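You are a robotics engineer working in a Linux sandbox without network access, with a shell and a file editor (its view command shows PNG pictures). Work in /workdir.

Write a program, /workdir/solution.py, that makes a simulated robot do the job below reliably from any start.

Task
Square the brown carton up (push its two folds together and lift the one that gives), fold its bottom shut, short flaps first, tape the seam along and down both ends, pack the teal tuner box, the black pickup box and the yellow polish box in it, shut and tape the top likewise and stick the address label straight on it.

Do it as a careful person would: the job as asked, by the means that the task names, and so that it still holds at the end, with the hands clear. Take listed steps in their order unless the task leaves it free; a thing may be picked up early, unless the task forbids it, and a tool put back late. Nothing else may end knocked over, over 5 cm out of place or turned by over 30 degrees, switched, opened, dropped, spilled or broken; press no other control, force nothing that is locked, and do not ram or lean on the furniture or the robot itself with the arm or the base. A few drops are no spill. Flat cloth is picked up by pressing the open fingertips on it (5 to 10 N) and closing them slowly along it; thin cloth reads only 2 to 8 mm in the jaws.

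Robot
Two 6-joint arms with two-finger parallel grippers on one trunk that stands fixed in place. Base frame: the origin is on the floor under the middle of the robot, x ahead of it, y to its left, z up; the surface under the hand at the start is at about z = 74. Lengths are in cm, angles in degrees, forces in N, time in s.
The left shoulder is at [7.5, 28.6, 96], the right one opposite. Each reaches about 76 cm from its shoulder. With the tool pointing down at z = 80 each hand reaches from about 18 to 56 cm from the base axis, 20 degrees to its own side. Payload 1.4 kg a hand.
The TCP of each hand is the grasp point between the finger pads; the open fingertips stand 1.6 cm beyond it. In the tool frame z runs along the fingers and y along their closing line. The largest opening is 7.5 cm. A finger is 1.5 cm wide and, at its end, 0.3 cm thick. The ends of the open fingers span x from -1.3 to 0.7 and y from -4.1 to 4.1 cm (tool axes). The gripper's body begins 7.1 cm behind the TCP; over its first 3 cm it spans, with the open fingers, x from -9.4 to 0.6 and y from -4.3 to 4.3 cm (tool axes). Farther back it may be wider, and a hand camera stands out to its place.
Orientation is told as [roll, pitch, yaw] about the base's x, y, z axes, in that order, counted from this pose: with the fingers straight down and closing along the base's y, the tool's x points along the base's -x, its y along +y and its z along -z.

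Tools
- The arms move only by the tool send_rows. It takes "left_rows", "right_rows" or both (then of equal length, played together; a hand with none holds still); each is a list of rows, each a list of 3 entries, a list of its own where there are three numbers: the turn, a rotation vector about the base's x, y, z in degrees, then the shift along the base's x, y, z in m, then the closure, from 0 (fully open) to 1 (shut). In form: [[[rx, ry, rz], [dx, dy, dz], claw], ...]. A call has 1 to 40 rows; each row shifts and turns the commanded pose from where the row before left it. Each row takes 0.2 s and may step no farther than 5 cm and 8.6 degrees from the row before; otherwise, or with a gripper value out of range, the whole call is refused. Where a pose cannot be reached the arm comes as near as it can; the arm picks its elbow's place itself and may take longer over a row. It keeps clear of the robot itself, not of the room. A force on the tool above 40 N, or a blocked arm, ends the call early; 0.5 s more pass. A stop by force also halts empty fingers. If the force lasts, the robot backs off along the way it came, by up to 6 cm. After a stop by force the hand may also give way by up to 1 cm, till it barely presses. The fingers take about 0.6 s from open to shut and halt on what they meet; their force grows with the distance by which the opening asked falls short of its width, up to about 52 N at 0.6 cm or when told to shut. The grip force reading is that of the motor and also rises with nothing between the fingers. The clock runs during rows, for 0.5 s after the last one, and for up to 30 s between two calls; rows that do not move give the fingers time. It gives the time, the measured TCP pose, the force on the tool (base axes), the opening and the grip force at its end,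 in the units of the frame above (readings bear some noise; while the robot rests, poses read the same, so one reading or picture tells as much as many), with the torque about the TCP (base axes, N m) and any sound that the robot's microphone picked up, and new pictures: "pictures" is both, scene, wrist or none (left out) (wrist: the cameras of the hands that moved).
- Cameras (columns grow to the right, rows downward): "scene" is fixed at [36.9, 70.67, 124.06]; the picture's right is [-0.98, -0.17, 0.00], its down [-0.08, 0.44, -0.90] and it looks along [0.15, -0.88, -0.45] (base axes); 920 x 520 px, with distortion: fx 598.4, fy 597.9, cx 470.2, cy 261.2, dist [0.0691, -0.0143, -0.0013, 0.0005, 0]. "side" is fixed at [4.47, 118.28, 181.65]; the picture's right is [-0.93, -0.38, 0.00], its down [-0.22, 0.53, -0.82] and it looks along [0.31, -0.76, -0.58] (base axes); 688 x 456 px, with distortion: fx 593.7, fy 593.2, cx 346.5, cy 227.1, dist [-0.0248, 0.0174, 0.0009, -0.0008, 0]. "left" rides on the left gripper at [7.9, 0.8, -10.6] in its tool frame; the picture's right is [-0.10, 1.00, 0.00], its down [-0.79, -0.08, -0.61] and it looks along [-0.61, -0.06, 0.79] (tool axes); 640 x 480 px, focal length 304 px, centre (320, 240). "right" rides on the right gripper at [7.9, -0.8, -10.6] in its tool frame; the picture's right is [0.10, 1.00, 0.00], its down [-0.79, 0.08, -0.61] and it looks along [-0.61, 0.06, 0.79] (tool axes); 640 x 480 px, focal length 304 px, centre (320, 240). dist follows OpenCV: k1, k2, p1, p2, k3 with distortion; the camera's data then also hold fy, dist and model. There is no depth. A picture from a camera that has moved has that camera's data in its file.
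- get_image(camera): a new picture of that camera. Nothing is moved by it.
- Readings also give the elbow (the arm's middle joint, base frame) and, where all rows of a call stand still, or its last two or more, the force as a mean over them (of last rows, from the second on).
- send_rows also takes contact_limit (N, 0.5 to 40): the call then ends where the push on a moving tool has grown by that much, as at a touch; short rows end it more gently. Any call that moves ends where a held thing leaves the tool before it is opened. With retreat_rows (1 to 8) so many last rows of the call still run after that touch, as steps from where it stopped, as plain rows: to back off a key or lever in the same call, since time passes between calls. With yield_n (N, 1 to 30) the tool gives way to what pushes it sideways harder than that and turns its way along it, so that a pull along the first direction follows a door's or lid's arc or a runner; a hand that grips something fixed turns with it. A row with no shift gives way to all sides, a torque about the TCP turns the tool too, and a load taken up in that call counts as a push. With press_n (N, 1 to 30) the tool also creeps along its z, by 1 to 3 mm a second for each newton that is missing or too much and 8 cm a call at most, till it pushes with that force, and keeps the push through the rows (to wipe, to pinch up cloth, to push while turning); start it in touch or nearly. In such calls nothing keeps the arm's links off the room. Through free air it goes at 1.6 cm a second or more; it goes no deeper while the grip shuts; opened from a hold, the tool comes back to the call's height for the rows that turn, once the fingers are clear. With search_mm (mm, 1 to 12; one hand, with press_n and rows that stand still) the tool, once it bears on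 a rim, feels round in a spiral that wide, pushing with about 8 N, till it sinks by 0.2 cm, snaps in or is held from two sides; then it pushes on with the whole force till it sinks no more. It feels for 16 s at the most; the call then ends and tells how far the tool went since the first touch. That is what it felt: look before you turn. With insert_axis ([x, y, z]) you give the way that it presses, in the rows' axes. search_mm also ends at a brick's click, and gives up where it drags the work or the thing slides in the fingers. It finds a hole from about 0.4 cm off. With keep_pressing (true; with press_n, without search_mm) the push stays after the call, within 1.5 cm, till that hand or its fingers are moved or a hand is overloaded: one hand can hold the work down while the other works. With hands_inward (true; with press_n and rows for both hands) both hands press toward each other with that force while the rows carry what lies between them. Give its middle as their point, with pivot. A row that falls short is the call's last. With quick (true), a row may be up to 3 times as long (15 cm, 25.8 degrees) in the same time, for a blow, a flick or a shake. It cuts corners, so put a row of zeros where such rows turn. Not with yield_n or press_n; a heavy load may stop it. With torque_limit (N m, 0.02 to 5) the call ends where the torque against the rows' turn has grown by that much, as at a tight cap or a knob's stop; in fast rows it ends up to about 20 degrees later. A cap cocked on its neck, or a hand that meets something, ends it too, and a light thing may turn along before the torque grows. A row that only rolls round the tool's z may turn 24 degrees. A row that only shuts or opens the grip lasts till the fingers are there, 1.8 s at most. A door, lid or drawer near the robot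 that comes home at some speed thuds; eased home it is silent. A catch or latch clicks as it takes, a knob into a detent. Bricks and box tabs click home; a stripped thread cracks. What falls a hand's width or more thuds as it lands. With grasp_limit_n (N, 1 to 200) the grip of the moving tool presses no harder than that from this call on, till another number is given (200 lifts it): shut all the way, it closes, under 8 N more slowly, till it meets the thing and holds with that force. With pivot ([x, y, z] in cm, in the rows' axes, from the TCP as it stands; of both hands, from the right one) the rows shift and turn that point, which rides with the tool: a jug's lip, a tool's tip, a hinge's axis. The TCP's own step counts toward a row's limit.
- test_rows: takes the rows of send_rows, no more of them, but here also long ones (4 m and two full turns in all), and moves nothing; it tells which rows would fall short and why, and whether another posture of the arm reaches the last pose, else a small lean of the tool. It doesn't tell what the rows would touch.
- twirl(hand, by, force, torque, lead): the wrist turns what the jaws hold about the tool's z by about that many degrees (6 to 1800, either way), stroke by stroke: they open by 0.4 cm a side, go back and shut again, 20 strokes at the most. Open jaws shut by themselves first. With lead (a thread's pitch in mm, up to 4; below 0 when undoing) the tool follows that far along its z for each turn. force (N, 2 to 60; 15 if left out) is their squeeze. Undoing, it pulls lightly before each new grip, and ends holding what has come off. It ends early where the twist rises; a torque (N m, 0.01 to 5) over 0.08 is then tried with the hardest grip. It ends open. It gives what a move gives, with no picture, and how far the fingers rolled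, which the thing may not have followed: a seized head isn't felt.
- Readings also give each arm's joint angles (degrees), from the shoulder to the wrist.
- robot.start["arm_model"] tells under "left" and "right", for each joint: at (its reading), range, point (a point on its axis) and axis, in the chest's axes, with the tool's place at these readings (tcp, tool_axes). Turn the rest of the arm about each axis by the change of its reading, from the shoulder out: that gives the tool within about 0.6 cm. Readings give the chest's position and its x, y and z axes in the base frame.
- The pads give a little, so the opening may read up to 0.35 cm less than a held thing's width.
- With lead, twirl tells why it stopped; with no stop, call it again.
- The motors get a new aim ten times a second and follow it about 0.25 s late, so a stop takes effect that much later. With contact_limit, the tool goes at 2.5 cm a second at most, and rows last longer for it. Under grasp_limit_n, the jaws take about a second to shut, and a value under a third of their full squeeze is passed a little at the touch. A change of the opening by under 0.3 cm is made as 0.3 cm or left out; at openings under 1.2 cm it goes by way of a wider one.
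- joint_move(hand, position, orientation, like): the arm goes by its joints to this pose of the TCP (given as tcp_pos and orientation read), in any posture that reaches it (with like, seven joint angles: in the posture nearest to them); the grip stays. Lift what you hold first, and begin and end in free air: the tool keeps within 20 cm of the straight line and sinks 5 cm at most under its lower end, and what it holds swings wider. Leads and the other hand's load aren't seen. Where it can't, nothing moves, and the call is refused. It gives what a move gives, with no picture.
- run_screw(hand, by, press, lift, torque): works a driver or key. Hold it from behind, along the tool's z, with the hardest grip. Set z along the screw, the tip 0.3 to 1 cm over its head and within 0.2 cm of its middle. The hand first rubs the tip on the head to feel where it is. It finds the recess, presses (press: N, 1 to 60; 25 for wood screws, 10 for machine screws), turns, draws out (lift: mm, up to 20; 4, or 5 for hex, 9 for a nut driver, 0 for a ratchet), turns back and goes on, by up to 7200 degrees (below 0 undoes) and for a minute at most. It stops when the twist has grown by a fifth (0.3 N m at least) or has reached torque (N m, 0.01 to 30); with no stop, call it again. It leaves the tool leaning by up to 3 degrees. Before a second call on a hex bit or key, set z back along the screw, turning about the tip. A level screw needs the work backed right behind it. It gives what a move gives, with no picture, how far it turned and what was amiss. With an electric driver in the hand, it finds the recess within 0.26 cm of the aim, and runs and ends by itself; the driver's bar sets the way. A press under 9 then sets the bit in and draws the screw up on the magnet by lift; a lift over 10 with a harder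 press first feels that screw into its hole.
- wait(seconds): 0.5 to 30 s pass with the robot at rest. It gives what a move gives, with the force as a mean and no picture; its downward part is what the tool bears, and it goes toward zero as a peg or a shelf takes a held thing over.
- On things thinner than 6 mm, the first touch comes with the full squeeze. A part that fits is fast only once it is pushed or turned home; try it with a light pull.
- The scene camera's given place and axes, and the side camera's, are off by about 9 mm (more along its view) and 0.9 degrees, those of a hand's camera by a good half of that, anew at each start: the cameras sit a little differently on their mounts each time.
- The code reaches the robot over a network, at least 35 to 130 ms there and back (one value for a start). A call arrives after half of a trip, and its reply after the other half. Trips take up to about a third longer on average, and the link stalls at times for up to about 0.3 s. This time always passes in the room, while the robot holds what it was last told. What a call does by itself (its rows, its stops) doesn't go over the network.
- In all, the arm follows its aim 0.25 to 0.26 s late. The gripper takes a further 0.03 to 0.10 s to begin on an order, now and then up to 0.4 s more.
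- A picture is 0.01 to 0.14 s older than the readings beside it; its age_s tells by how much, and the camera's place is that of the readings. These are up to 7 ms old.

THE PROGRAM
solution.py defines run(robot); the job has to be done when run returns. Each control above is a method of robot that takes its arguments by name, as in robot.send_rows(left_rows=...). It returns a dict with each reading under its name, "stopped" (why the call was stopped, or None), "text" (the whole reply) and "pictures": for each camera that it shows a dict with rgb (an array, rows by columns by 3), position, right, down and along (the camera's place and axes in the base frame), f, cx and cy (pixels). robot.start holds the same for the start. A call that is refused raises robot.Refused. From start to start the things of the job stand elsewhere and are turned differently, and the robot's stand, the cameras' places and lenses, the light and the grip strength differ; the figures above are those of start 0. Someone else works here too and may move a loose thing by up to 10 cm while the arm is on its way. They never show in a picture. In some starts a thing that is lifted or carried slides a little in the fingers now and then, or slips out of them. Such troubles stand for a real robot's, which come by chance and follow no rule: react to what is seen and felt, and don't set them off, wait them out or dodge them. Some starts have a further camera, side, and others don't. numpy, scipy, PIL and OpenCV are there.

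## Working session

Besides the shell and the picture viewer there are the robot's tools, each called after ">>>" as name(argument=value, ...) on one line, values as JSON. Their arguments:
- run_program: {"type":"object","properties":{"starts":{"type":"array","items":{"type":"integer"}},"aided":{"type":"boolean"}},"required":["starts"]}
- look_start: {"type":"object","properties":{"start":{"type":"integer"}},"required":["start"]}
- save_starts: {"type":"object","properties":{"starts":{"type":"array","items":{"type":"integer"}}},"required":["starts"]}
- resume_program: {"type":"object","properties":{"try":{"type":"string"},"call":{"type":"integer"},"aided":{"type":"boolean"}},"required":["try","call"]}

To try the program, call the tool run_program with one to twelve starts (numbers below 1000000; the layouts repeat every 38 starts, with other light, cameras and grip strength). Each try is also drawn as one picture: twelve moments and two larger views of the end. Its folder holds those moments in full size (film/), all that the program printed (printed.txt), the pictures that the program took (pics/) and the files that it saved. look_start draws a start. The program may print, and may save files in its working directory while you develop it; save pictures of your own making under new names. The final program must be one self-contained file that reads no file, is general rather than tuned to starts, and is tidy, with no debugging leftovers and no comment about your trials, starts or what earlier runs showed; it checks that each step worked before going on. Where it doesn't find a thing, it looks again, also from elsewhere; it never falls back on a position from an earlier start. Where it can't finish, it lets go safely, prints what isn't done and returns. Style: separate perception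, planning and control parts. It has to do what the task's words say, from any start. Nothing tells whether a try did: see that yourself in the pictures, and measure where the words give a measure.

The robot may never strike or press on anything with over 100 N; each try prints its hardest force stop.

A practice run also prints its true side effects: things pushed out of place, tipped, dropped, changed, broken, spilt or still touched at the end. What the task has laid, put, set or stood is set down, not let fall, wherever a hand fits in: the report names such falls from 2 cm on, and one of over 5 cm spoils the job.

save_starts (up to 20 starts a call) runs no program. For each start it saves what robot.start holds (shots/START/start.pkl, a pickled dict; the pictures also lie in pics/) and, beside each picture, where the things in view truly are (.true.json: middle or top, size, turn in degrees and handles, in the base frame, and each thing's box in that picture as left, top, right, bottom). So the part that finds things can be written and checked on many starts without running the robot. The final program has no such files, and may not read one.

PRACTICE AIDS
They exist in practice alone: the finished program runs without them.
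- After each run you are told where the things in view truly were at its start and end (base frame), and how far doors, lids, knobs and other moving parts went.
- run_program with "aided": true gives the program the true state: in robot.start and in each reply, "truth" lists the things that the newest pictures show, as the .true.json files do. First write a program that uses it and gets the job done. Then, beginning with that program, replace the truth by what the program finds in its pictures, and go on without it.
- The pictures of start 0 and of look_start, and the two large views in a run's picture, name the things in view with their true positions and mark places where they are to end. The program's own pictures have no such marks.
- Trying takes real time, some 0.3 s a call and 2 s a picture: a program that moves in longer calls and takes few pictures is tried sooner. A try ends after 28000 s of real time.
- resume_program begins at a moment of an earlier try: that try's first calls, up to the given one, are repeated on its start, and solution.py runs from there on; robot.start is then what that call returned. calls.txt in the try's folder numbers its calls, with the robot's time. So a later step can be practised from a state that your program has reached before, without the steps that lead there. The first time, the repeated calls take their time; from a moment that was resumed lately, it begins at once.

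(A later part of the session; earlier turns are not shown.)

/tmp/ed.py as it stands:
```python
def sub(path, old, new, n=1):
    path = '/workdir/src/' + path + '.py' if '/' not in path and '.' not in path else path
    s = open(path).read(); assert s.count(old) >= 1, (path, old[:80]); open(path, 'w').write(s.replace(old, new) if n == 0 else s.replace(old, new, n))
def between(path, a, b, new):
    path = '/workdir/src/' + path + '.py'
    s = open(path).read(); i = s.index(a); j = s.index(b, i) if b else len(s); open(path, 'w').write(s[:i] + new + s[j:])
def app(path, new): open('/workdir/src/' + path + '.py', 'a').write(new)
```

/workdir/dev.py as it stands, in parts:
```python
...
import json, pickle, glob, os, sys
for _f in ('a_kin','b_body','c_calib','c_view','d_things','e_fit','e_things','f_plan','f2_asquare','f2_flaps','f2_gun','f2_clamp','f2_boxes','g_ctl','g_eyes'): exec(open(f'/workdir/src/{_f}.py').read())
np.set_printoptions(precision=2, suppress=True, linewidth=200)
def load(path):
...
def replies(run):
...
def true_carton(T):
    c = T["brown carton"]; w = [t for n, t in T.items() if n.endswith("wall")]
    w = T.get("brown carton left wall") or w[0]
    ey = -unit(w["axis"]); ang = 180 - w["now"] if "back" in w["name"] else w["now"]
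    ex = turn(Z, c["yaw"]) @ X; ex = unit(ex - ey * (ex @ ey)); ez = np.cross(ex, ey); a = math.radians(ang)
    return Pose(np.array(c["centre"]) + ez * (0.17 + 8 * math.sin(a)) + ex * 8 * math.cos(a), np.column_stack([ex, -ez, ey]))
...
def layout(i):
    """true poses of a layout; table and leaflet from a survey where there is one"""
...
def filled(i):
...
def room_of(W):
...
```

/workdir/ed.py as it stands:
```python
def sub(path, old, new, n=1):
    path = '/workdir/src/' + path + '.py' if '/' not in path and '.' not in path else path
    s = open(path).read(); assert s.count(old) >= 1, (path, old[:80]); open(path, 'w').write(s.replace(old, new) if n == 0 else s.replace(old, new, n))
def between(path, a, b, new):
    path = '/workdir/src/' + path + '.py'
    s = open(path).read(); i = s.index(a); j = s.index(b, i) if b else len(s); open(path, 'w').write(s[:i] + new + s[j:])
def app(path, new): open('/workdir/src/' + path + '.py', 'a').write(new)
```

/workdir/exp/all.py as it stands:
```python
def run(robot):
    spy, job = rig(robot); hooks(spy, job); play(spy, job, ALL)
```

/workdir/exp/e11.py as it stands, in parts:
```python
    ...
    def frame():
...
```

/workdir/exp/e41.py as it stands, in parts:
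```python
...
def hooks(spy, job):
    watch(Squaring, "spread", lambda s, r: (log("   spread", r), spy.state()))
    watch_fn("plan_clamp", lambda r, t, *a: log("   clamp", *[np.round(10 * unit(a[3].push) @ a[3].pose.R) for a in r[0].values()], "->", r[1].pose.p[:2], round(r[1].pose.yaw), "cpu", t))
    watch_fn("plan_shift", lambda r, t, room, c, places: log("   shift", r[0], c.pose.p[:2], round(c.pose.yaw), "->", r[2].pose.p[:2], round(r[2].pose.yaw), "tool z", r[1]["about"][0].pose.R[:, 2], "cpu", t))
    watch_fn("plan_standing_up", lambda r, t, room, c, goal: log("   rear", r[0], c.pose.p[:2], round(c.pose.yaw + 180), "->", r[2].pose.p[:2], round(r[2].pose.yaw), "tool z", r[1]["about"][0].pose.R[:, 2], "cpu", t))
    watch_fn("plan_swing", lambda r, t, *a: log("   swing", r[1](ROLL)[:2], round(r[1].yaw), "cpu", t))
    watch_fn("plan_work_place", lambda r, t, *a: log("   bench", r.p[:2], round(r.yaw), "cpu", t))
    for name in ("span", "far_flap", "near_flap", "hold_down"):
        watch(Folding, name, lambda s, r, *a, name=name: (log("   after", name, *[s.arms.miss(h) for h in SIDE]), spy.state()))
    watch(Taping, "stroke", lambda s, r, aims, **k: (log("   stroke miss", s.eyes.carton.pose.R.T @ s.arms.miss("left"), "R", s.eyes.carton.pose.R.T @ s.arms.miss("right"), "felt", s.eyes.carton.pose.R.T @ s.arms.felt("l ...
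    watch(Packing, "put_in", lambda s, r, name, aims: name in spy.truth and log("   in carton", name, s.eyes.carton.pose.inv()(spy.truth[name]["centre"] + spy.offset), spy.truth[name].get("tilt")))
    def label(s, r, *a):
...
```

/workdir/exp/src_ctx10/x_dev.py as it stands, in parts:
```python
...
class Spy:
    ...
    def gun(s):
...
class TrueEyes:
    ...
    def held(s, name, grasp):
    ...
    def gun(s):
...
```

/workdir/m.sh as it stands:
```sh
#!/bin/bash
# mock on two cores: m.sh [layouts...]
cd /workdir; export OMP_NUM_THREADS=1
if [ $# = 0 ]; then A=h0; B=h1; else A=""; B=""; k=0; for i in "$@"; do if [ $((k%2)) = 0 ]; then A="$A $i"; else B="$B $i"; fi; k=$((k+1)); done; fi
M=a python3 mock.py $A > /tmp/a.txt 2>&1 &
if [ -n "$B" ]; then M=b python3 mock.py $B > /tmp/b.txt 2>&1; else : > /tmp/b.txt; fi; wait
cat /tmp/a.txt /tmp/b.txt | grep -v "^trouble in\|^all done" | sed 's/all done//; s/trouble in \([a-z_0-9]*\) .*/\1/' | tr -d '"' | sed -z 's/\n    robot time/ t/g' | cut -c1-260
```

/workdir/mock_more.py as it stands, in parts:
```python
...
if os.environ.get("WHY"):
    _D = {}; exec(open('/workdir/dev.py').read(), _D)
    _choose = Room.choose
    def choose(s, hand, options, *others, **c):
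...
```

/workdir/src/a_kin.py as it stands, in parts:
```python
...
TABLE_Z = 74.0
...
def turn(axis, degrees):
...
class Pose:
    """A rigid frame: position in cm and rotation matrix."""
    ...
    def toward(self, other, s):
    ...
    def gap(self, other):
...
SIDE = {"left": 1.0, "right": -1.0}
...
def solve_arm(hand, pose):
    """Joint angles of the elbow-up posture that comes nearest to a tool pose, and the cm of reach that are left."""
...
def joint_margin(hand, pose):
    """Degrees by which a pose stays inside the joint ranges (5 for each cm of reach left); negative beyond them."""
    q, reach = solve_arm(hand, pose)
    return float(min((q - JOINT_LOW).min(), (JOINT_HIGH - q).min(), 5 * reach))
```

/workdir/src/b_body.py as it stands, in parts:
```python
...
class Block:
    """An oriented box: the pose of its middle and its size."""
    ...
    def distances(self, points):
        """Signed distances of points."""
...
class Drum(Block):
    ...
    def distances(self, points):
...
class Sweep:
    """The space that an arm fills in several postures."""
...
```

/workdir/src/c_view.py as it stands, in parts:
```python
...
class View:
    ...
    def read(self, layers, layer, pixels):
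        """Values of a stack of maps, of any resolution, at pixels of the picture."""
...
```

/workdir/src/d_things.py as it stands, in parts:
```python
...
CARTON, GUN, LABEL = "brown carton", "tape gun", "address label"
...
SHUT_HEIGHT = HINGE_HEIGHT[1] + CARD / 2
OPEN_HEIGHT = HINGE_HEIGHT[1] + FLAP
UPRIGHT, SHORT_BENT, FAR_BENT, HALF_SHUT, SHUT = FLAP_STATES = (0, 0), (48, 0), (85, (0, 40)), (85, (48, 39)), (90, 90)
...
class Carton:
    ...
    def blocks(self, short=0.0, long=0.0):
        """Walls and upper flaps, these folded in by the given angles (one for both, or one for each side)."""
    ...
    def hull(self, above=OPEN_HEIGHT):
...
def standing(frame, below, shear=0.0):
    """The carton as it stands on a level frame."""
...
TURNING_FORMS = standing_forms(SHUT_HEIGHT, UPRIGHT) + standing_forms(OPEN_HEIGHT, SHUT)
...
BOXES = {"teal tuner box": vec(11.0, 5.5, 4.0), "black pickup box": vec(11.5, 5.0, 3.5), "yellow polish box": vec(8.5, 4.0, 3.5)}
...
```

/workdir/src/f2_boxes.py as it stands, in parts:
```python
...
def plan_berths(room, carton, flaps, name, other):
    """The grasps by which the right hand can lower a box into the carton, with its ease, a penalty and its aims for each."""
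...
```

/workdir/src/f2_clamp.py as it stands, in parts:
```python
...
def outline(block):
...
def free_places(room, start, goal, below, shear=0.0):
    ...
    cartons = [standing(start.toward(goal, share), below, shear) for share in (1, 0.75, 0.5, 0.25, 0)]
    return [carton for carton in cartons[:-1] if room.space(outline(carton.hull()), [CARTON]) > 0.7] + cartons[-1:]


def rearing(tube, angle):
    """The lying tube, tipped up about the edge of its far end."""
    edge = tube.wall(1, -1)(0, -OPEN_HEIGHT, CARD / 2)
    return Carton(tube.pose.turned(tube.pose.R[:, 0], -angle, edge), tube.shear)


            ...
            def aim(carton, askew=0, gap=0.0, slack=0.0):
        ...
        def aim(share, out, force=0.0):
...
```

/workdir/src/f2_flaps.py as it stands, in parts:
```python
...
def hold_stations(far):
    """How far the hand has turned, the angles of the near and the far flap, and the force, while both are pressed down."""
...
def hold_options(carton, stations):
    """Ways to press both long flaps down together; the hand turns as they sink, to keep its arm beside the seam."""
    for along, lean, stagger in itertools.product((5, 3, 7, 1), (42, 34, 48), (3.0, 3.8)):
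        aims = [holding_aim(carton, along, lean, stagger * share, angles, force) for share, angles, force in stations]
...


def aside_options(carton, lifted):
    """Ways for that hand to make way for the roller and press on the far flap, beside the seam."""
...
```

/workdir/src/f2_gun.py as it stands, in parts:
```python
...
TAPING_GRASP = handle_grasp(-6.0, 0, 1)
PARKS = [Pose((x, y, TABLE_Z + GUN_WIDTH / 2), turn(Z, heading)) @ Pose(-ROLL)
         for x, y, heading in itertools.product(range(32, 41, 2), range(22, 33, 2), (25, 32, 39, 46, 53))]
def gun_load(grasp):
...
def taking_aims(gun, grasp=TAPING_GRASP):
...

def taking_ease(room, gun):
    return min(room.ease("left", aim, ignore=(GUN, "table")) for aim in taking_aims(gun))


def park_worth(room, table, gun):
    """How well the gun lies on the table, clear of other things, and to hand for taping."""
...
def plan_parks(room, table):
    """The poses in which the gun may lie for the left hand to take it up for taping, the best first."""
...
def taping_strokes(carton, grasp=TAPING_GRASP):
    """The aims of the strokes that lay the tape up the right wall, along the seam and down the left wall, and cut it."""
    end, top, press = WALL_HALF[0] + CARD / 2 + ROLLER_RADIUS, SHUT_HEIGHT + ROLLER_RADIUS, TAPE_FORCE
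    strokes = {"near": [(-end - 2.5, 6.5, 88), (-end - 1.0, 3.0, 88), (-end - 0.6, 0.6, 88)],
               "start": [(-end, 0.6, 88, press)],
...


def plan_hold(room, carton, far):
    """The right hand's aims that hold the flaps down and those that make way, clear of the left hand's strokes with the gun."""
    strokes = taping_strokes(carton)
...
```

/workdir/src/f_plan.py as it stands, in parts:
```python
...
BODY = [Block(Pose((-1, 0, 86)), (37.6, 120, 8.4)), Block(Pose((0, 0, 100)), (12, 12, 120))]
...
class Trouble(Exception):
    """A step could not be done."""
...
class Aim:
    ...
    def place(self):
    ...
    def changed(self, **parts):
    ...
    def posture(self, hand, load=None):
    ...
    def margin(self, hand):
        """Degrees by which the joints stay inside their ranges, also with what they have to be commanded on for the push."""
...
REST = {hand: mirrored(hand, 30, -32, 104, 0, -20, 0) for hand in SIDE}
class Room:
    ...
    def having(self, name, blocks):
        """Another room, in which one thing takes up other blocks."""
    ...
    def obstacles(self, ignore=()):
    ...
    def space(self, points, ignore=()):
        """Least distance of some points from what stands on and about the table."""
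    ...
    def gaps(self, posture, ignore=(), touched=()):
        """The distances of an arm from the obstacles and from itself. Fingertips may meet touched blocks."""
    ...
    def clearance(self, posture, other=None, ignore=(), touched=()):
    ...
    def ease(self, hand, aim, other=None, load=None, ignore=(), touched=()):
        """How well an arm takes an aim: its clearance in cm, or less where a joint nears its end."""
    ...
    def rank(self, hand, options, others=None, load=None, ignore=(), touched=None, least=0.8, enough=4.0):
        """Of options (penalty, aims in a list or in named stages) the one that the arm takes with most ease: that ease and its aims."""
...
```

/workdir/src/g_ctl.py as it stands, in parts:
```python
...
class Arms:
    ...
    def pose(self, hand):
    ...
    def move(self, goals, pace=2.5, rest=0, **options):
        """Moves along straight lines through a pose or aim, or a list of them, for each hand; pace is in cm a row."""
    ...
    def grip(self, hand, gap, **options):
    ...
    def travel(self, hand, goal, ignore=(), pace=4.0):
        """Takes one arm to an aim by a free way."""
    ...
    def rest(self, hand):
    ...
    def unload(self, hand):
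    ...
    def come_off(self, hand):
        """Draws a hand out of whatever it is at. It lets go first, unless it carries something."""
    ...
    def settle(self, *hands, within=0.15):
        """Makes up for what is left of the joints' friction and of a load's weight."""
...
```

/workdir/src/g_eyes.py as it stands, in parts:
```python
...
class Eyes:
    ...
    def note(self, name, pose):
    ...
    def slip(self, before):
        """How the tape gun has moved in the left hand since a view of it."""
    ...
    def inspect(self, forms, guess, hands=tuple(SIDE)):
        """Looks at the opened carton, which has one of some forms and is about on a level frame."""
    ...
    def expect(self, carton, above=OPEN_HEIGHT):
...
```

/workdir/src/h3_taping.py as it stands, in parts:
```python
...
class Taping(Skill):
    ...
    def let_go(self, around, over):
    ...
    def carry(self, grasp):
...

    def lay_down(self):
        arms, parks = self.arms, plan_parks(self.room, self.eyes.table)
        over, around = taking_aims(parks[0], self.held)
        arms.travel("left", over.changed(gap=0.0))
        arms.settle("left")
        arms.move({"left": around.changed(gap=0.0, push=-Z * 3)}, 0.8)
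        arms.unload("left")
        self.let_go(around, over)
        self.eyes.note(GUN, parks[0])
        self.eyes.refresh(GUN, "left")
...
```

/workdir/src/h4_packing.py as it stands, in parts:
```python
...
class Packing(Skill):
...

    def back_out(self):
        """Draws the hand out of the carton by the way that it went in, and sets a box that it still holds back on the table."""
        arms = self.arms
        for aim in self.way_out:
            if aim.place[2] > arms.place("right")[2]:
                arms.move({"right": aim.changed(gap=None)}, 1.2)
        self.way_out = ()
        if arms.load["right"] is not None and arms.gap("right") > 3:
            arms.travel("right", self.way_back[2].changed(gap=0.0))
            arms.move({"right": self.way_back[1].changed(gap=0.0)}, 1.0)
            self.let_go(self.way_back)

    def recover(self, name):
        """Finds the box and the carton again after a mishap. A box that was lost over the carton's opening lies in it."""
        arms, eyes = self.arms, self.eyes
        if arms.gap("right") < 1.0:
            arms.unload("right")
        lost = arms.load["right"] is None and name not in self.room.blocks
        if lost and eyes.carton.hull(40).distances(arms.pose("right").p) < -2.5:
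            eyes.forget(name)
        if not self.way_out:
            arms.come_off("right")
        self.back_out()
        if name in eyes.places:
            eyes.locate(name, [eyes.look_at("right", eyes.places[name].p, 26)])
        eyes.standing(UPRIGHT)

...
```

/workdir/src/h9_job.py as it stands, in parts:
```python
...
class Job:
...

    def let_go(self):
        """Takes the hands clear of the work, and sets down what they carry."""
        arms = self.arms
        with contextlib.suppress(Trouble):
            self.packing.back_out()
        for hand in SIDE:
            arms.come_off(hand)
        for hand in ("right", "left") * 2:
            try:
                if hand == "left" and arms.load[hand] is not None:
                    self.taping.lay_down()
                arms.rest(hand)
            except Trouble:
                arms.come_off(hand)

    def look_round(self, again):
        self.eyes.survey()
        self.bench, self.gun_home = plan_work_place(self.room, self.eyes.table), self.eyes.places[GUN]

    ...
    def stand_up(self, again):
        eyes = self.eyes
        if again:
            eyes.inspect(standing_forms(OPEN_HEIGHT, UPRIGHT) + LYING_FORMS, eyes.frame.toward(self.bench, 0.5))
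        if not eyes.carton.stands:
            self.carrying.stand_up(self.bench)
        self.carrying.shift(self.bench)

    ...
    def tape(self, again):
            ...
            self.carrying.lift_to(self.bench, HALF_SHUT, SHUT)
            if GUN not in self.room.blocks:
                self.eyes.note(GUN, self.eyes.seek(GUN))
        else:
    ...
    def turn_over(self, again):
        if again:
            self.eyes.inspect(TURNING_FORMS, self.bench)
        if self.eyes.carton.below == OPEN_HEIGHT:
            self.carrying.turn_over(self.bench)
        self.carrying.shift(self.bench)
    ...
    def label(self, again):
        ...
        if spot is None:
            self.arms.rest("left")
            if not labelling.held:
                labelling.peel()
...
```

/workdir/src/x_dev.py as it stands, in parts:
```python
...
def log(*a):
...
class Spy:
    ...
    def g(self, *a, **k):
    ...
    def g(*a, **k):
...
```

```bash
cd /workdir && sed -n '/^def solve_arm/,/^def inverse/p' src/a_kin.py; sed -n '/^class ArmModel/,$p' src/a_kin.py src/c_calib.py | head -32; cat > /tmp/w.py <<'EOF'
exec(open('/workdir/dev.py').read())
for n,r,T in replies('097_start110'):
    if 230<=n<=246 and 'brown carton' in T: print(n,T['brown carton']['centre'],T['brown carton']['yaw'],T['brown carton']['n'],r.get('heard'))
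# reach margins of the berths at several benches
for lay,b in ((17,(43.5,2,41)),(17,(43.5,-1,38)),(17,(41,2,38)),(17,(41,-1,38)),(17,(41,5,39)),(17,(40.5,-1,46)),(17,(39.5,2,46)),(17,(43.5,-4,36))):
    room=room_of(filled(lay)); c=standing(Pose((*b[:2],TABLE_Z),turn(Z,b[2])),SHUT_HEIGHT); out=[]
    for name in BOXES:
        B=plan_berths(room,c,np.zeros((2,2)),name,REST['left'].posture('left'))
        out.append([(round(e,1),round(min(solve_arm('right',a.pose)[1] for a in aims),1)) for e,p,g,aims in B[:2]]+[len(B)])
    print(b,out)
EOF
python3 /tmp/w.py | sed 's/np.float64//g'
```

```text
def solve_arm(hand, pose):
    """Joint angles of the elbow-up posture that comes nearest to a tool pose, and the cm of reach that are left."""
    s = SIDE[hand]
    w = pose(WRIST_IN_TOOL) - arm_base(hand)
    azimuth = math.degrees(math.atan2(w[1], w[0]))
    local = turn(Z, -azimuth) @ pose.R
    pitch = math.degrees(math.atan2(local[0, 2], local[2, 2])) % 360
    rest = turn(Y, -pitch) @ local
    swing = math.degrees(math.atan2(-rest[1, 2], rest[2, 2]))
    roll = math.degrees(math.atan2(-rest[0, 1], rest[0, 0]))
    r = math.hypot(w[0], w[1]) - SHOULDER_OUT - WRIST_LINK * math.sin(math.radians(pitch))
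    h = w[2] - WRIST_LINK * math.cos(math.radians(pitch))
    c = max(-1.0, min(0.985, (r * r + h * h - UPPER_ARM ** 2 - FOREARM ** 2) / (2 * UPPER_ARM * FOREARM)))
    bend = math.acos(c)
    q2 = math.degrees(math.atan2(r, h) - math.atan2(FOREARM * math.sin(bend), UPPER_ARM + FOREARM * c))
    q3 = math.degrees(bend) + FOREARM_BEND
    return vec(-s * azimuth, q2, q3, pitch - q2 - q3, 90 - s * swing, -s * roll), UPPER_ARM + FOREARM - math.hypot(r, h)


def inverse(hand, pose):
class ArmModel:
    """Links an arm's readings to where its tool and camera truly are."""

    SPREAD = vec(0.5, 0.5, 0.5, 2.5, 1.8, 3.0, 0.35, 0.35, 0.5, 0.4, 0.4, 0.4, 0.3, 0.4, 0.4, 0.4, 0.4)
    USUAL_POSTURE = vec(25, 20, 100, 60, 90, 25)

    def __init__(self, hand, errors=None):
        """The errors are those of the six joints, the camera's place and turn, the base's lean and the tool's place."""
        self.hand = hand
        self.errors = np.zeros(len(self.SPREAD)) if errors is None else np.array(errors, float)
        nominal, usual = CAMERA_MOUNT[hand], self.USUAL_POSTURE
        self.mount = Pose(nominal.p + self.errors[6:9], from_rotvec(self.errors[9:12]) @ nominal.R)
        self.lean = Pose(R=turn(Y, self.errors[13] + BASE_LEAN) @ turn(X, self.errors[12]))
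        self.lean = self.lean.shifted(forward(hand, usual).p - self.tool(usual).p + self.errors[14:])

    def joint_errors(self, q):
        return self.errors[:6] + gear_errors(weight_torques(self.hand, q))

    def tool(self, readings):
        return self.lean @ forward(self.hand, readings + self.joint_errors(readings))

    def camera(self, readings):
        return self.tool(readings) @ self.mount

    def readings(self, pose):
        q = inverse(self.hand, self.lean.inv() @ pose)
        return q - self.joint_errors(q)


def match_features(views):
    """Corresponding points of all pairs of views: the views' numbers and the rays in the cameras' frames."""
    sift = cv2.SIFT_create(1500, contrastThreshold=0.012)
230 [34.6, 4.6, 87.1] -134.0 230 None
231 [34.6, 4.6, 87.1] -134.0 231 None
232 [34.6, 4.6, 87.1] -134.0 232 None
234 [34.6, 4.6, 87.1] -134.0 234 None
235 [34.6, 4.6, 87.1] -134.0 235 None
236 [34.6, 4.6, 87.1] -134.0 236 None
237 [34.6, 4.5, 87.1] -134.0 237 None
238 [34.6, 4.5, 87.1] -134.0 238 None
239 [34.6, 4.5, 87.1] -134.0 239 None
240 [58.0, 27.7, 87.1] 154.0 240 None
241 [58.0, 27.7, 87.1] 154.0 241 None
242 [58.0, 27.7, 87.1] 154.0 242 None
243 [58.0, 27.7, 87.1] 154.0 243 None
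244 [58.0, 27.7, 87.1] 154.0 244 None
245 [58.0, 27.7, 87.1] 154.0 245 None
246 [58.0, 27.7, 87.1] 154.0 246 None
(43.5, 2, 41) [[(1.4, 3.7), (1.3, 1.0), 15], [(1.3, 1.2), (1.3, 4.0), 12], [(1.4, 4.0), (1.3, 1.2), 15]]
(43.5, -1, 38) [[(1.4, 2.6), (1.4, 5.4), 15], [(1.4, 2.8), (1.4, 2.2), 12], [(1.4, 2.8), (1.4, 5.6), 15]]
(41, 2, 38) [[(1.4, 2.5), (1.4, 5.2), 15], [(1.4, 2.9), (1.4, 2.3), 12], [(1.4, 5.7), (1.4, 2.9), 15]]
(41, -1, 38) [[(1.4, 4.2), (1.4, 7.0), 15], [(1.4, 4.5), (1.4, 3.9), 12], [(1.4, 4.5), (1.4, 4.5), 15]]
(41, 5, 39) [[(1.4, 3.4), (1.3, 4.9), 15], [(1.2, 1.2), (1.3, 3.9), 12], [(1.4, 3.9), (1.4, 3.1), 15]]
(40.5, -1, 46) [[(1.4, 4.7), (1.4, 7.4), 15], [(1.4, 4.7), (1.4, 4.0), 12], [(1.4, 4.7), (1.4, 4.6), 15]]
(39.5, 2, 46) [[(1.4, 3.6), (1.4, 6.3), 15], [(1.4, 3.7), (1.4, 3.1), 12], [(1.4, 3.7), (1.4, 3.7), 15]]
(43.5, -4, 36) [[(1.4, 4.1), (1.4, 6.9), 15], [(1.4, 4.3), (1.4, 3.7), 12], [(1.4, 4.3), (1.4, 4.3), 15]]
```

```bash
cd /workdir && cat > /tmp/p.py <<'EOF'
from ed import *
sub('a_kin', '(5 for each cm of reach left)', '(3 for each cm of reach left)')
sub('a_kin', '5 * reach))', '3 * reach))')
sub('f2_gun', '''    """The aims of the strokes that lay the tape up the right wall, along the seam and down the left wall, and cut it."""
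''', '''    """The aims of the strokes that lay the tape up the right wall, along the seam and down the left wall, and cut it.
    The gun comes to a high carton from the side, under the other arm, and to a low one from above, clear of the robot's chest."""
''')
sub('f2_gun', '''    strokes = {"near": [(-end - 2.5, 6.5, 88), (-end - 1.0, 3.0, 88), (-end - 0.6, 0.6, 88)],''',
'''    coming = [(-end - 3, 0.6, 88)] if carton.below == OPEN_HEIGHT else [(-end - 2.5, 6.5, 88), (-end - 1.0, 3.0, 88)]
    strokes = {"near": coming + [(-end - 0.6, 0.6, 88)],''')
between('f2_gun', 'def plan_hold(', None, '''def gun_sweep(strokes, *names):
    return Sweep([aim.posture("left", gun_load(TAPING_GRASP)) for name in names for aim in strokes[name]])


def rank_hold(room, carton, far):
    """The ease with which the right hand holds the flaps down, clear of the gun's first strokes, and its aims for that."""
    strokes, stations = taping_strokes(carton), hold_stations(far)
    touched = [carton.blocks(90, np.add(angles, 8)) for _, angles, _ in stations[:1] + stations + stations[-1:]]
    others = [None] * len(stations) + [gun_sweep(strokes, "near", "up", "over", "on"), gun_sweep(strokes, "on")]
    return room.rank("right", hold_options(carton, stations), others, ignore=[CARTON], touched=touched, least=0.0, enough=2.5)


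def plan_hold(room, carton, far):
    """The right hand's aims that hold the flaps down and those that make way, clear of the left hand's strokes with the gun."""
    strokes, hold = taping_strokes(carton), rank_hold(room, carton, far)[1]
    if hold is None or min(aim.margin("left") for aims in strokes.values() for aim in aims) < 3:
        raise Trouble("the carton stands where it cannot be taped")
    others = [gun_sweep(strokes, "on")] * 2 + [gun_sweep(strokes, "along", "beyond", "down", "cut")]
    return hold[:-1], hold[-1:] + room.choose("right", aside_options(carton, hold[-1]), others, ignore=[CARTON], least=0.0, enough=3.0)


WORK_PLACES = ((43.5, -1, 38), (41, 2, 38), (41, -1, 38), (43.5, 2, 41), (41, 5, 39), (43.5, -4, 36), (39.5, 2, 39), (41, -1, 43),
               (40.5, -1, 46), (39.5, 2, 46))
FOLDING_DRIFT = Pose((-1.2, 0, 0), turn(Z, -2))


def plan_work_place(room, table, below):
    """The level frame at which a carton of some height is folded and taped: well on the table, with room to take the gun,
    for its strokes and for the hand that holds the flaps."""
    def worth(frame):
        carton, folded = standing(frame, below), standing(frame @ FOLDING_DRIFT, below)
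        then, aims = room.having(CARTON, [carton.hull(SHUT_HEIGHT)]), sum(taping_strokes(carton).values(), [])
        return min(min(room.clearance(aim.posture("left", gun_load(TAPING_GRASP)), ignore=(GUN, CARTON, "table")) for aim in aims),
                   room.space(outline(carton.hull()), [CARTON]) - 0.5, -table.distances(frame.p - Z * 19) - 8.5,
                   max(park_worth(then, table, gun) for gun in PARKS) + 0.5, rank_hold(room, folded, 48)[0] + 0.7, 2.0)

    return max((Pose((x, y, TABLE_Z), turn(Z, heading)) for x, y, heading in WORK_PLACES), key=worth)
''')
EOF
python3 /tmp/p.py; cat > /tmp/w.py <<'EOF'
exec(open('/workdir/dev.py').read())
import sys,time
def parts(room, table, frame, below):
    carton, folded = standing(frame, below), standing(frame @ FOLDING_DRIFT, below)
    then, aims = room.having(CARTON, [carton.hull(SHUT_HEIGHT)]), sum(taping_strokes(carton).values(), [])
    e,h=rank_hold(room, folded, 48)
    return (min(room.clearance(aim.posture("left", gun_load(TAPING_GRASP)), ignore=(GUN, CARTON, "table")) for aim in aims),
            min(room.clearance(aim.posture("left", gun_load(TAPING_GRASP)), ignore=(GUN, CARTON, "table")) for aim in sum(taping_strokes(folded).values(), [])),
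               room.space(outline(carton.hull()), [CARTON]), max(park_worth(then, table, gun) for gun in PARKS) + 0.5, max(e,-9), h and math.degrees(math.acos(-h[-2].pose.R[2,2])) or 0)
i=int(sys.argv[1])
W = filled(i); room = room_of(W); e = W['table']; table = Block(Pose((e[0]+50,e[1]+100,54)),(100,200,40))
for x,y,h in WORK_PLACES+((39.5,-1,39),(40,4,38)): print((x,y,h), *[np.round(parts(room, table, Pose((x,y,TABLE_Z), turn(Z,h)),b),1) for b in (OPEN_HEIGHT,SHUT_HEIGHT)])
EOF
OMP_NUM_THREADS=1 python3 /tmp/w.py 21 > /tmp/o1 & OMP_NUM_THREADS=1 python3 /tmp/w.py 34 > /tmp/o2; wait; cat /tmp/o1 /tmp/o2
```

```text
(43.5, -1, 38) [ 3.3  3.6 -2.4  3.3  1.4 48. ] [-1.8 -1.7 -2.3  4.   1.6 48. ]
(41, 2, 38) [ 4.3  4.8 -0.   1.7  2.1 48. ] [ 0.6  0.7 -0.   3.3  2.1 48. ]
(41, -1, 38) [ 4.6  4.2 -0.2  2.3  1.9 48. ] [ 0.4  0.5 -0.2  3.8  2.1 48. ]
(43.5, 2, 41) [ 3.5  3.9 -2.1  2.3  1.4 48. ] [-0.6 -0.5 -2.1  3.7  1.5 48. ]
(41, 5, 39) [ 3.3  3.8 -0.7  0.5  2.5 42. ] [-0.9 -0.2 -0.7  2.3  2.3 42. ]
(43.5, -4, 36) [ 2.8  3.  -2.6  3.7  1.1 48. ] [-2.6 -2.4 -2.6  4.   1.1 48. ]
(39.5, 2, 39) [ 4.1  3.4  1.3  1.7  2.1 48. ] [-0.6 -3.8  1.3  3.3  2.1 48. ]
(41, -1, 43) [ 3.7  3.1 -0.1  2.3  0.6 48. ] [ 1.9  1.1 -0.   3.8  0.5 48. ]
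(40.5, -1, 46) [ 3.2  2.6  0.5  2.3  0.1 48. ] [ 1.6  1.1  0.5  3.8  0.1 48. ]
(39.5, 2, 46) [ 3.2  2.7  1.5  1.6  0.9 48. ] [ 1.  -1.2  1.6  3.3  0.9 48. ]
(39.5, -1, 39) [ 3.4  3.   1.1  2.3  1.9 48. ] [-0.6 -3.8  1.1  3.7  2.  48. ]
(40, 4, 38) [ 4.   4.5  0.3  0.6  2.  42. ] [ 0.  -1.2  0.3  2.3  2.5 42. ]
(43.5, -1, 38) [ 3.2  3.3  0.1  3.9  1.4 48. ] [-2.3 -2.   0.1  4.   1.6 48. ]
(41, 2, 38) [ 4.7  4.8  1.9  3.8  2.1 48. ] [-0.5 -0.1  2.   3.9  2.1 48. ]
(41, -1, 38) [ 4.6  4.2  2.2  3.9  1.9 48. ] [-0.2  0.2  2.3  4.   2.1 48. ]
(43.5, 2, 41) [ 3.7  4.  -0.2  3.9  1.4 48. ] [-1.8 -1.5 -0.2  4.   1.5 48. ]
(41, 5, 39) [ 4.7  4.9  1.6  2.5  2.5 42. ] [-0.5 -0.1  1.7  3.9  2.3 42. ]
(43.5, -4, 36) [ 2.9  3.   0.4  4.   1.1 48. ] [-2.6 -2.2  0.4  4.1  1.1 48. ]
(39.5, 2, 39) [ 4.1  3.4  3.3  3.4  2.1 48. ] [-0.6 -3.8  3.3  3.9  2.1 48. ]
(41, -1, 43) [ 3.7  3.1  2.2  3.9  0.6 48. ] [ 1.2  1.1  2.2  4.   0.5 48. ]
(40.5, -1, 46) [ 3.2  2.6  2.6  3.9  0.1 48. ] [ 1.6  1.1  2.7  4.   0.1 48. ]
(39.5, 2, 46) [ 3.2  2.7  3.3  2.7  0.9 48. ] [ 1.  -1.2  3.3  3.9  0.9 48. ]
(39.5, -1, 39) [ 3.4  3.   3.6  3.9  1.9 48. ] [-0.6 -3.8  3.6  4.   2.  48. ]
(40, 4, 38) [ 5.2  4.5  2.6  2.5  2.  42. ] [ 0.2 -1.2  2.7  3.9  2.5 42. ]
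```

```bash
cd /workdir && sed -i 's/itertools.product((5, 3, 7, 1), (42, 34, 48), (3.0, 3.8))/itertools.product((5, 3, 7, 1), (42, 48, 54), (3.0, 3.8))/' src/f2_flaps.py && cat > /tmp/w.py <<'EOF'
exec(open('/workdir/dev.py').read())
import sys,time
for i in (21,34):
    W = filled(i); room = room_of(W)
    for x,y,h in ((41,2,38),(41,0.5,41),(41,-1,43),(43.5,-1,38))[:4 if i==21 else 2]:
        f=Pose((x,y,TABLE_Z), turn(Z,h)); c=standing(f,SHUT_HEIGHT)
        e,hd=rank_hold(room, standing(f@FOLDING_DRIFT,SHUT_HEIGHT), 48)
        print(i,(x,y,h),'hold',round(e,1),round(math.degrees(math.acos(-hd[-2].pose.R[2,2]))))
        if x>43: continue
        for n,s in taping_strokes(c).items():
            for k,a in enumerate(s):
                p=a.posture('left',gun_load(TAPING_GRASP)); g=np.array(room.gaps(p,(GUN,CARTON,'table')))
                if g.min()<1.6:
                    B=(room.obstacles((GUN,CARTON,'table'))+BODY)[g.argmin()]; d=B.distances(p.outline[:,:3])-p.outline[:,3]
                    print('    ',n,k,round(g.min(),1),'body' if g.argmin()==len(g)-2 else g.argmin(),'pt',d.argmin()-len(d),p.outline[d.argmin()].round(1))
EOF
python3 /tmp/w.py
```

```text
21 (41, 2, 38) hold 2.1 48
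     beyond 2 0.9 8 pt -170 [ 64.9  32.8 100.1   0. ]
     down 0 0.6 7 pt -11 [67.3 22.5 98.8  1.7]
     cut 0 0.9 7 pt -11 [66.7 22.1 98.5  1.7]
21 (41, 0.5, 41) hold 1.6 48
     down 0 1.5 8 pt -170 [62.6 32.  96.2  0. ]
21 (41, -1, 43) hold 0.6 54
21 (43.5, -1, 38) hold 1.6 48
34 (41, 2, 38) hold 2.1 48
     beyond 2 1.2 7 pt -11 [ 67.9  23.  102.7   1.7]
     down 0 -0.5 7 pt -11 [67.3 22.5 98.8  1.7]
     cut 0 -0.1 7 pt -11 [66.7 22.1 98.5  1.7]
34 (41, 0.5, 41) hold 1.6 48
     down 0 0.5 7 pt -11 [66.2 22.4 98.8  1.7]
     cut 0 0.8 7 pt -11 [65.6 21.9 98.5  1.7]
```

```bash
cd /workdir && cat > /tmp/p.py <<'EOF'
from ed import *
between('f2_gun', 'WORK_PLACES = ', 'FOLDING_DRIFT', '''WORK_PLACES = ((43.5, -1, 38), (41, -1, 38), (41, 2, 38), (43.5, -4, 36), (43.5, 2, 41), (41, 5, 39), (39.5, 2, 39), (39.5, -1, 39),
               (41, 0.5, 41), (41, -0.5, 42), (40.3, 0.5, 42))
''')
sub('f2_gun', 'room.space(outline(carton.hull()), [CARTON]) - 0.5,', 'room.space(outline(carton.hull()), [CARTON]) / 2 + 0.5,')
between('f2_clamp', '    return [carton for carton in cartons[:-1] if room.space', '\n\n\ndef rearing(', '''    return [carton for carton in cartons[:-1] if room.space(outline(carton.hull()), [CARTON, "surroundings"]) > 1.0
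            and room.space(outline(carton.hull()), [CARTON]) > -0.3] + cartons[-1:]''')
# job: a bench for each half
sub('h9_job', 'self.bench, self.gun_home = plan_work_place(self.room, self.eyes.table), self.eyes.places[GUN]',
    'self.bench, self.gun_home = plan_work_place(self.room, self.eyes.table, OPEN_HEIGHT), self.eyes.places[GUN]')
sub('h9_job', '''            self.eyes.inspect(TURNING_FORMS, self.bench)
''', '''            self.eyes.inspect(TURNING_FORMS, self.bench)
        self.bench = plan_work_place(self.room, self.eyes.table, SHUT_HEIGHT)
''')
between('h9_job', '    def let_go(self):', '    def look_round', '''    def let_go(self):
        """Takes the hands clear of the work, and sets down what they carry. Flaps that they held may spring up."""
        arms = self.arms
        self.packing.back_out()
        for hand in SIDE:
            arms.come_off(hand)
        if self.eyes.carton and CARTON not in self.eyes.places:
            self.eyes.expect(self.eyes.carton)
        for hand in ("right", "left") * 2:
            try:
                if hand == "left" and arms.load[hand] is not None:
                    self.taping.lay_down()
                arms.rest(hand)
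            except Trouble:
                arms.come_off(hand)

''')
sub('h9_job', '''            if GUN not in self.room.blocks:
''', '''            if GUN not in self.room.blocks and self.arms.load["left"] is None:
''')
sub('h9_job', '''        if again:
            self.eyes.standing(HALF_SHUT, SHUT)
''', '''        if again:
            if self.arms.load["left"] is not None:
                self.taping.lay_down()
            self.eyes.standing(HALF_SHUT, SHUT)
''')
sub('h9_job', ' and self.arms.load["left"] is None:', ':')
# gun: laying down after a slip
between('h3_taping', '    def lay_down(self):', '        arms.travel("left", over.changed', '''    def lay_down(self):
        """Lays the gun on the table. If it has slid far in the jaws, the table sets it level again."""
        arms, parks = self.arms, plan_parks(self.room, self.eyes.table)
        ways = [(k / 10 + share, share, gun) for k, gun in enumerate(parks) for share in (0, 0.5, 1)]
        _, share, park = min(ways, key=lambda way: way[0] + 10 * (taking_ease(self.room, way[2], self.held.toward(TAPING_GRASP, way[1])) < 0.3))
        over, around = taking_aims(park, self.held.toward(TAPING_GRASP, share))
''')
sub('h3_taping', 'self.eyes.note(GUN, parks[0])', 'self.eyes.note(GUN, park)')
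sub('f2_gun', '''def taking_ease(room, gun):
    return min(room.ease("left", aim, ignore=(GUN, "table")) for aim in taking_aims(gun))''', '''def taking_ease(room, gun, grasp=TAPING_GRASP):
    return min(room.ease("left", aim, ignore=(GUN, "table")) for aim in taking_aims(gun, grasp))''')
# boxes: never open in the air
between('h4_packing', '    def back_out(self):', '    def recover(', '''    def back_out(self):
        """Draws the hand out of the carton by the way that it went in, and sets a box that it still holds back on the table."""
        arms = self.arms
        for aim in self.way_out:
            if aim.place[2] > arms.place("right")[2]:
                with contextlib.suppress(Halted):
                    arms.move({"right": aim.changed(gap=None)}, 1.2)
        self.way_out = ()
        for _ in range(3):
            if arms.load["right"] is not None and arms.gap("right") > 3:
                with contextlib.suppress(Trouble):
                    self.put_back(self.way_back)

    def put_back(self, pick):
        """Lowers the box, which may have slid in the jaws, till it meets the table where it was taken."""
        arms = self.arms
        arms.travel("right", pick[2].changed(gap=0.0))
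        arms.settle("right")
        with contextlib.suppress(Halted):
            arms.move({"right": pick[1].changed(gap=0.0)}, 0.5, contact_limit=15)
        if arms.place("right")[2] < pick[1].place[2] + 3:
            arms.unload("right")
            arms.grip("right", pick[1].gap)
            arms.move({"right": pick[0]}, 1.5)

''')
sub('h4_packing', '''            self.arms.rest("left")
            left =''', '''            if self.arms.load["right"] is not None:
                raise Trouble("the hand cannot set a box down")
            self.arms.rest("left")
            left =''')
EOF
python3 /tmp/p.py; grep -n "def toward" -A4 src/a_kin.py; sed -i 's/watch_fn("plan_work_place"/watch_fn("rank_hold", lambda r, t, room, c, far: r[1] and sys._getframe(2).f_code.co_name == "plan_hold" and log("   hold ease", r[0], "lean", round(math.degrees(math.acos(-r[1][-2].pose.R[2, 2])))))\n    watch_fn("plan_work_place"/' exp/e41.py; ./b.sh exp/e41.py exp/all.py; SHEAR=5 WHY=1 ./m.sh 21 34 28 17 33 0 | grep -v "^     "; grep -h "bench\|hold ease" /tmp/mock[ab]/log{21,34,28,17,33,0}.txt 2>/dev/null | cut -c1-40 | paste - - - - 
```

```text
92:    def toward(self, other, s):
93-        return Pose(self.p + s * (other.p - self.p), from_rotvec(s * rotvec(other.R @ self.R.T)) @ self.R)
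94-
95-    def gap(self, other):
96-        return np.linalg.norm(self.p - other.p), np.linalg.norm(rotvec(other.R @ self.R.T))
21  t 688 cpu 59 []
28  t 665 cpu 58 []
33 
  no room right 1.2 look_at
34  t 703 cpu 49 []
17  t 670 cpu 47 []
0  t 656 cpu 47 []
   bench [39.5  2. ] 39 cpu 3.58	   hold ease 1.67 lean 48	   bench [40.3  0.5] 42 cpu 4.01	   hold ease 0.94 lean 48
   bench [41.  2.] 38 cpu 1.24	   bench [41. -1.] 38 cpu 2.1	   bench [39.5  2. ] 39 cpu 3.94	   hold ease 1.67 lean 48
   bench [40.3  0.5] 42 cpu 3.79	   hold ease 0.94 lean 48	   bench [41. -1.] 38 cpu 3.4	   hold ease 1.4 lean 48
   bench [40.3  0.5] 42 cpu 4.77	   hold ease 0.94 lean 48	   bench [41.  5.] 39 cpu 1.51	   bench [43.5 -1. ] 38 cpu 4.64
   hold ease 0.93 lean 48	   bench [43.5  2. ] 41 cpu 3.68	   hold ease 0.9 lean 48	   bench [41.  5.] 39 cpu 3.72
   hold ease 1.59 lean 48	   bench [41.  5.] 39 cpu 4.52	   hold ease 1.85 lean 42	   bench [41.  5.] 39 cpu 2.3
   bench [43.5 -1. ] 38 cpu 1.67	   bench [43.5 -1. ] 38 cpu 3.77	   hold ease 0.93 lean 48	   bench [43.5 -1. ] 38 cpu 3.04
   hold ease 0.97 lean 48			
```

```bash
cd /workdir && cat > cover.sh <<'EOF'
#!/bin/bash
# per layout: results of the recent runs
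cd /workdir; for f in runs/09[3-9]_*/log.txt runs/1*/log.txt; do [ -f $f ] || continue; r=${f#runs/}; r=${r%%/*}; s=${r##*start}; grep -q "== look_round" $f || continue; echo "$((s%38)) ${r%%_*}$(grep -q '== end' $f && echo + || echo -)"; done | sort -n -s -k1,1 | awk '{a[$1]=a[$1]" "$2} END{for(i=0;i<38;i++) printf "%d:%s; ", i, a[i]; print ""}'
EOF
chmod +x cover.sh; ./cover.sh
(SHEAR=5 WHY=1 nohup ./m.sh 1 2 3 4 5 6 7 8 9 10 11 12 13 14 15 16 18 19 20 22 23 24 25 26 27 29 30 31 32 35 36 37 > /tmp/mockall.txt 2>&1 &)
```

```text
0: 097+; 1:; 2: 097+; 3:; 4:; 5:; 6:; 7:; 8:; 9:; 10:; 11:; 12: 097+; 13:; 14:; 15:; 16: 095+; 17: 095+ 097-; 18:; 19: 095- 096+; 20: 095- 096+; 21: 096- 097-; 22: 095+; 23: 095+; 24: 095+; 25: 095+; 26: 095+; 27: 095+; 28: 097-; 29: 097+; 30: 096+; 31: 096+; 32: 096+; 33: 096+; 34: 096- 097-; 35: 096- 097+; 36: 096- 097+; 37:; 
```

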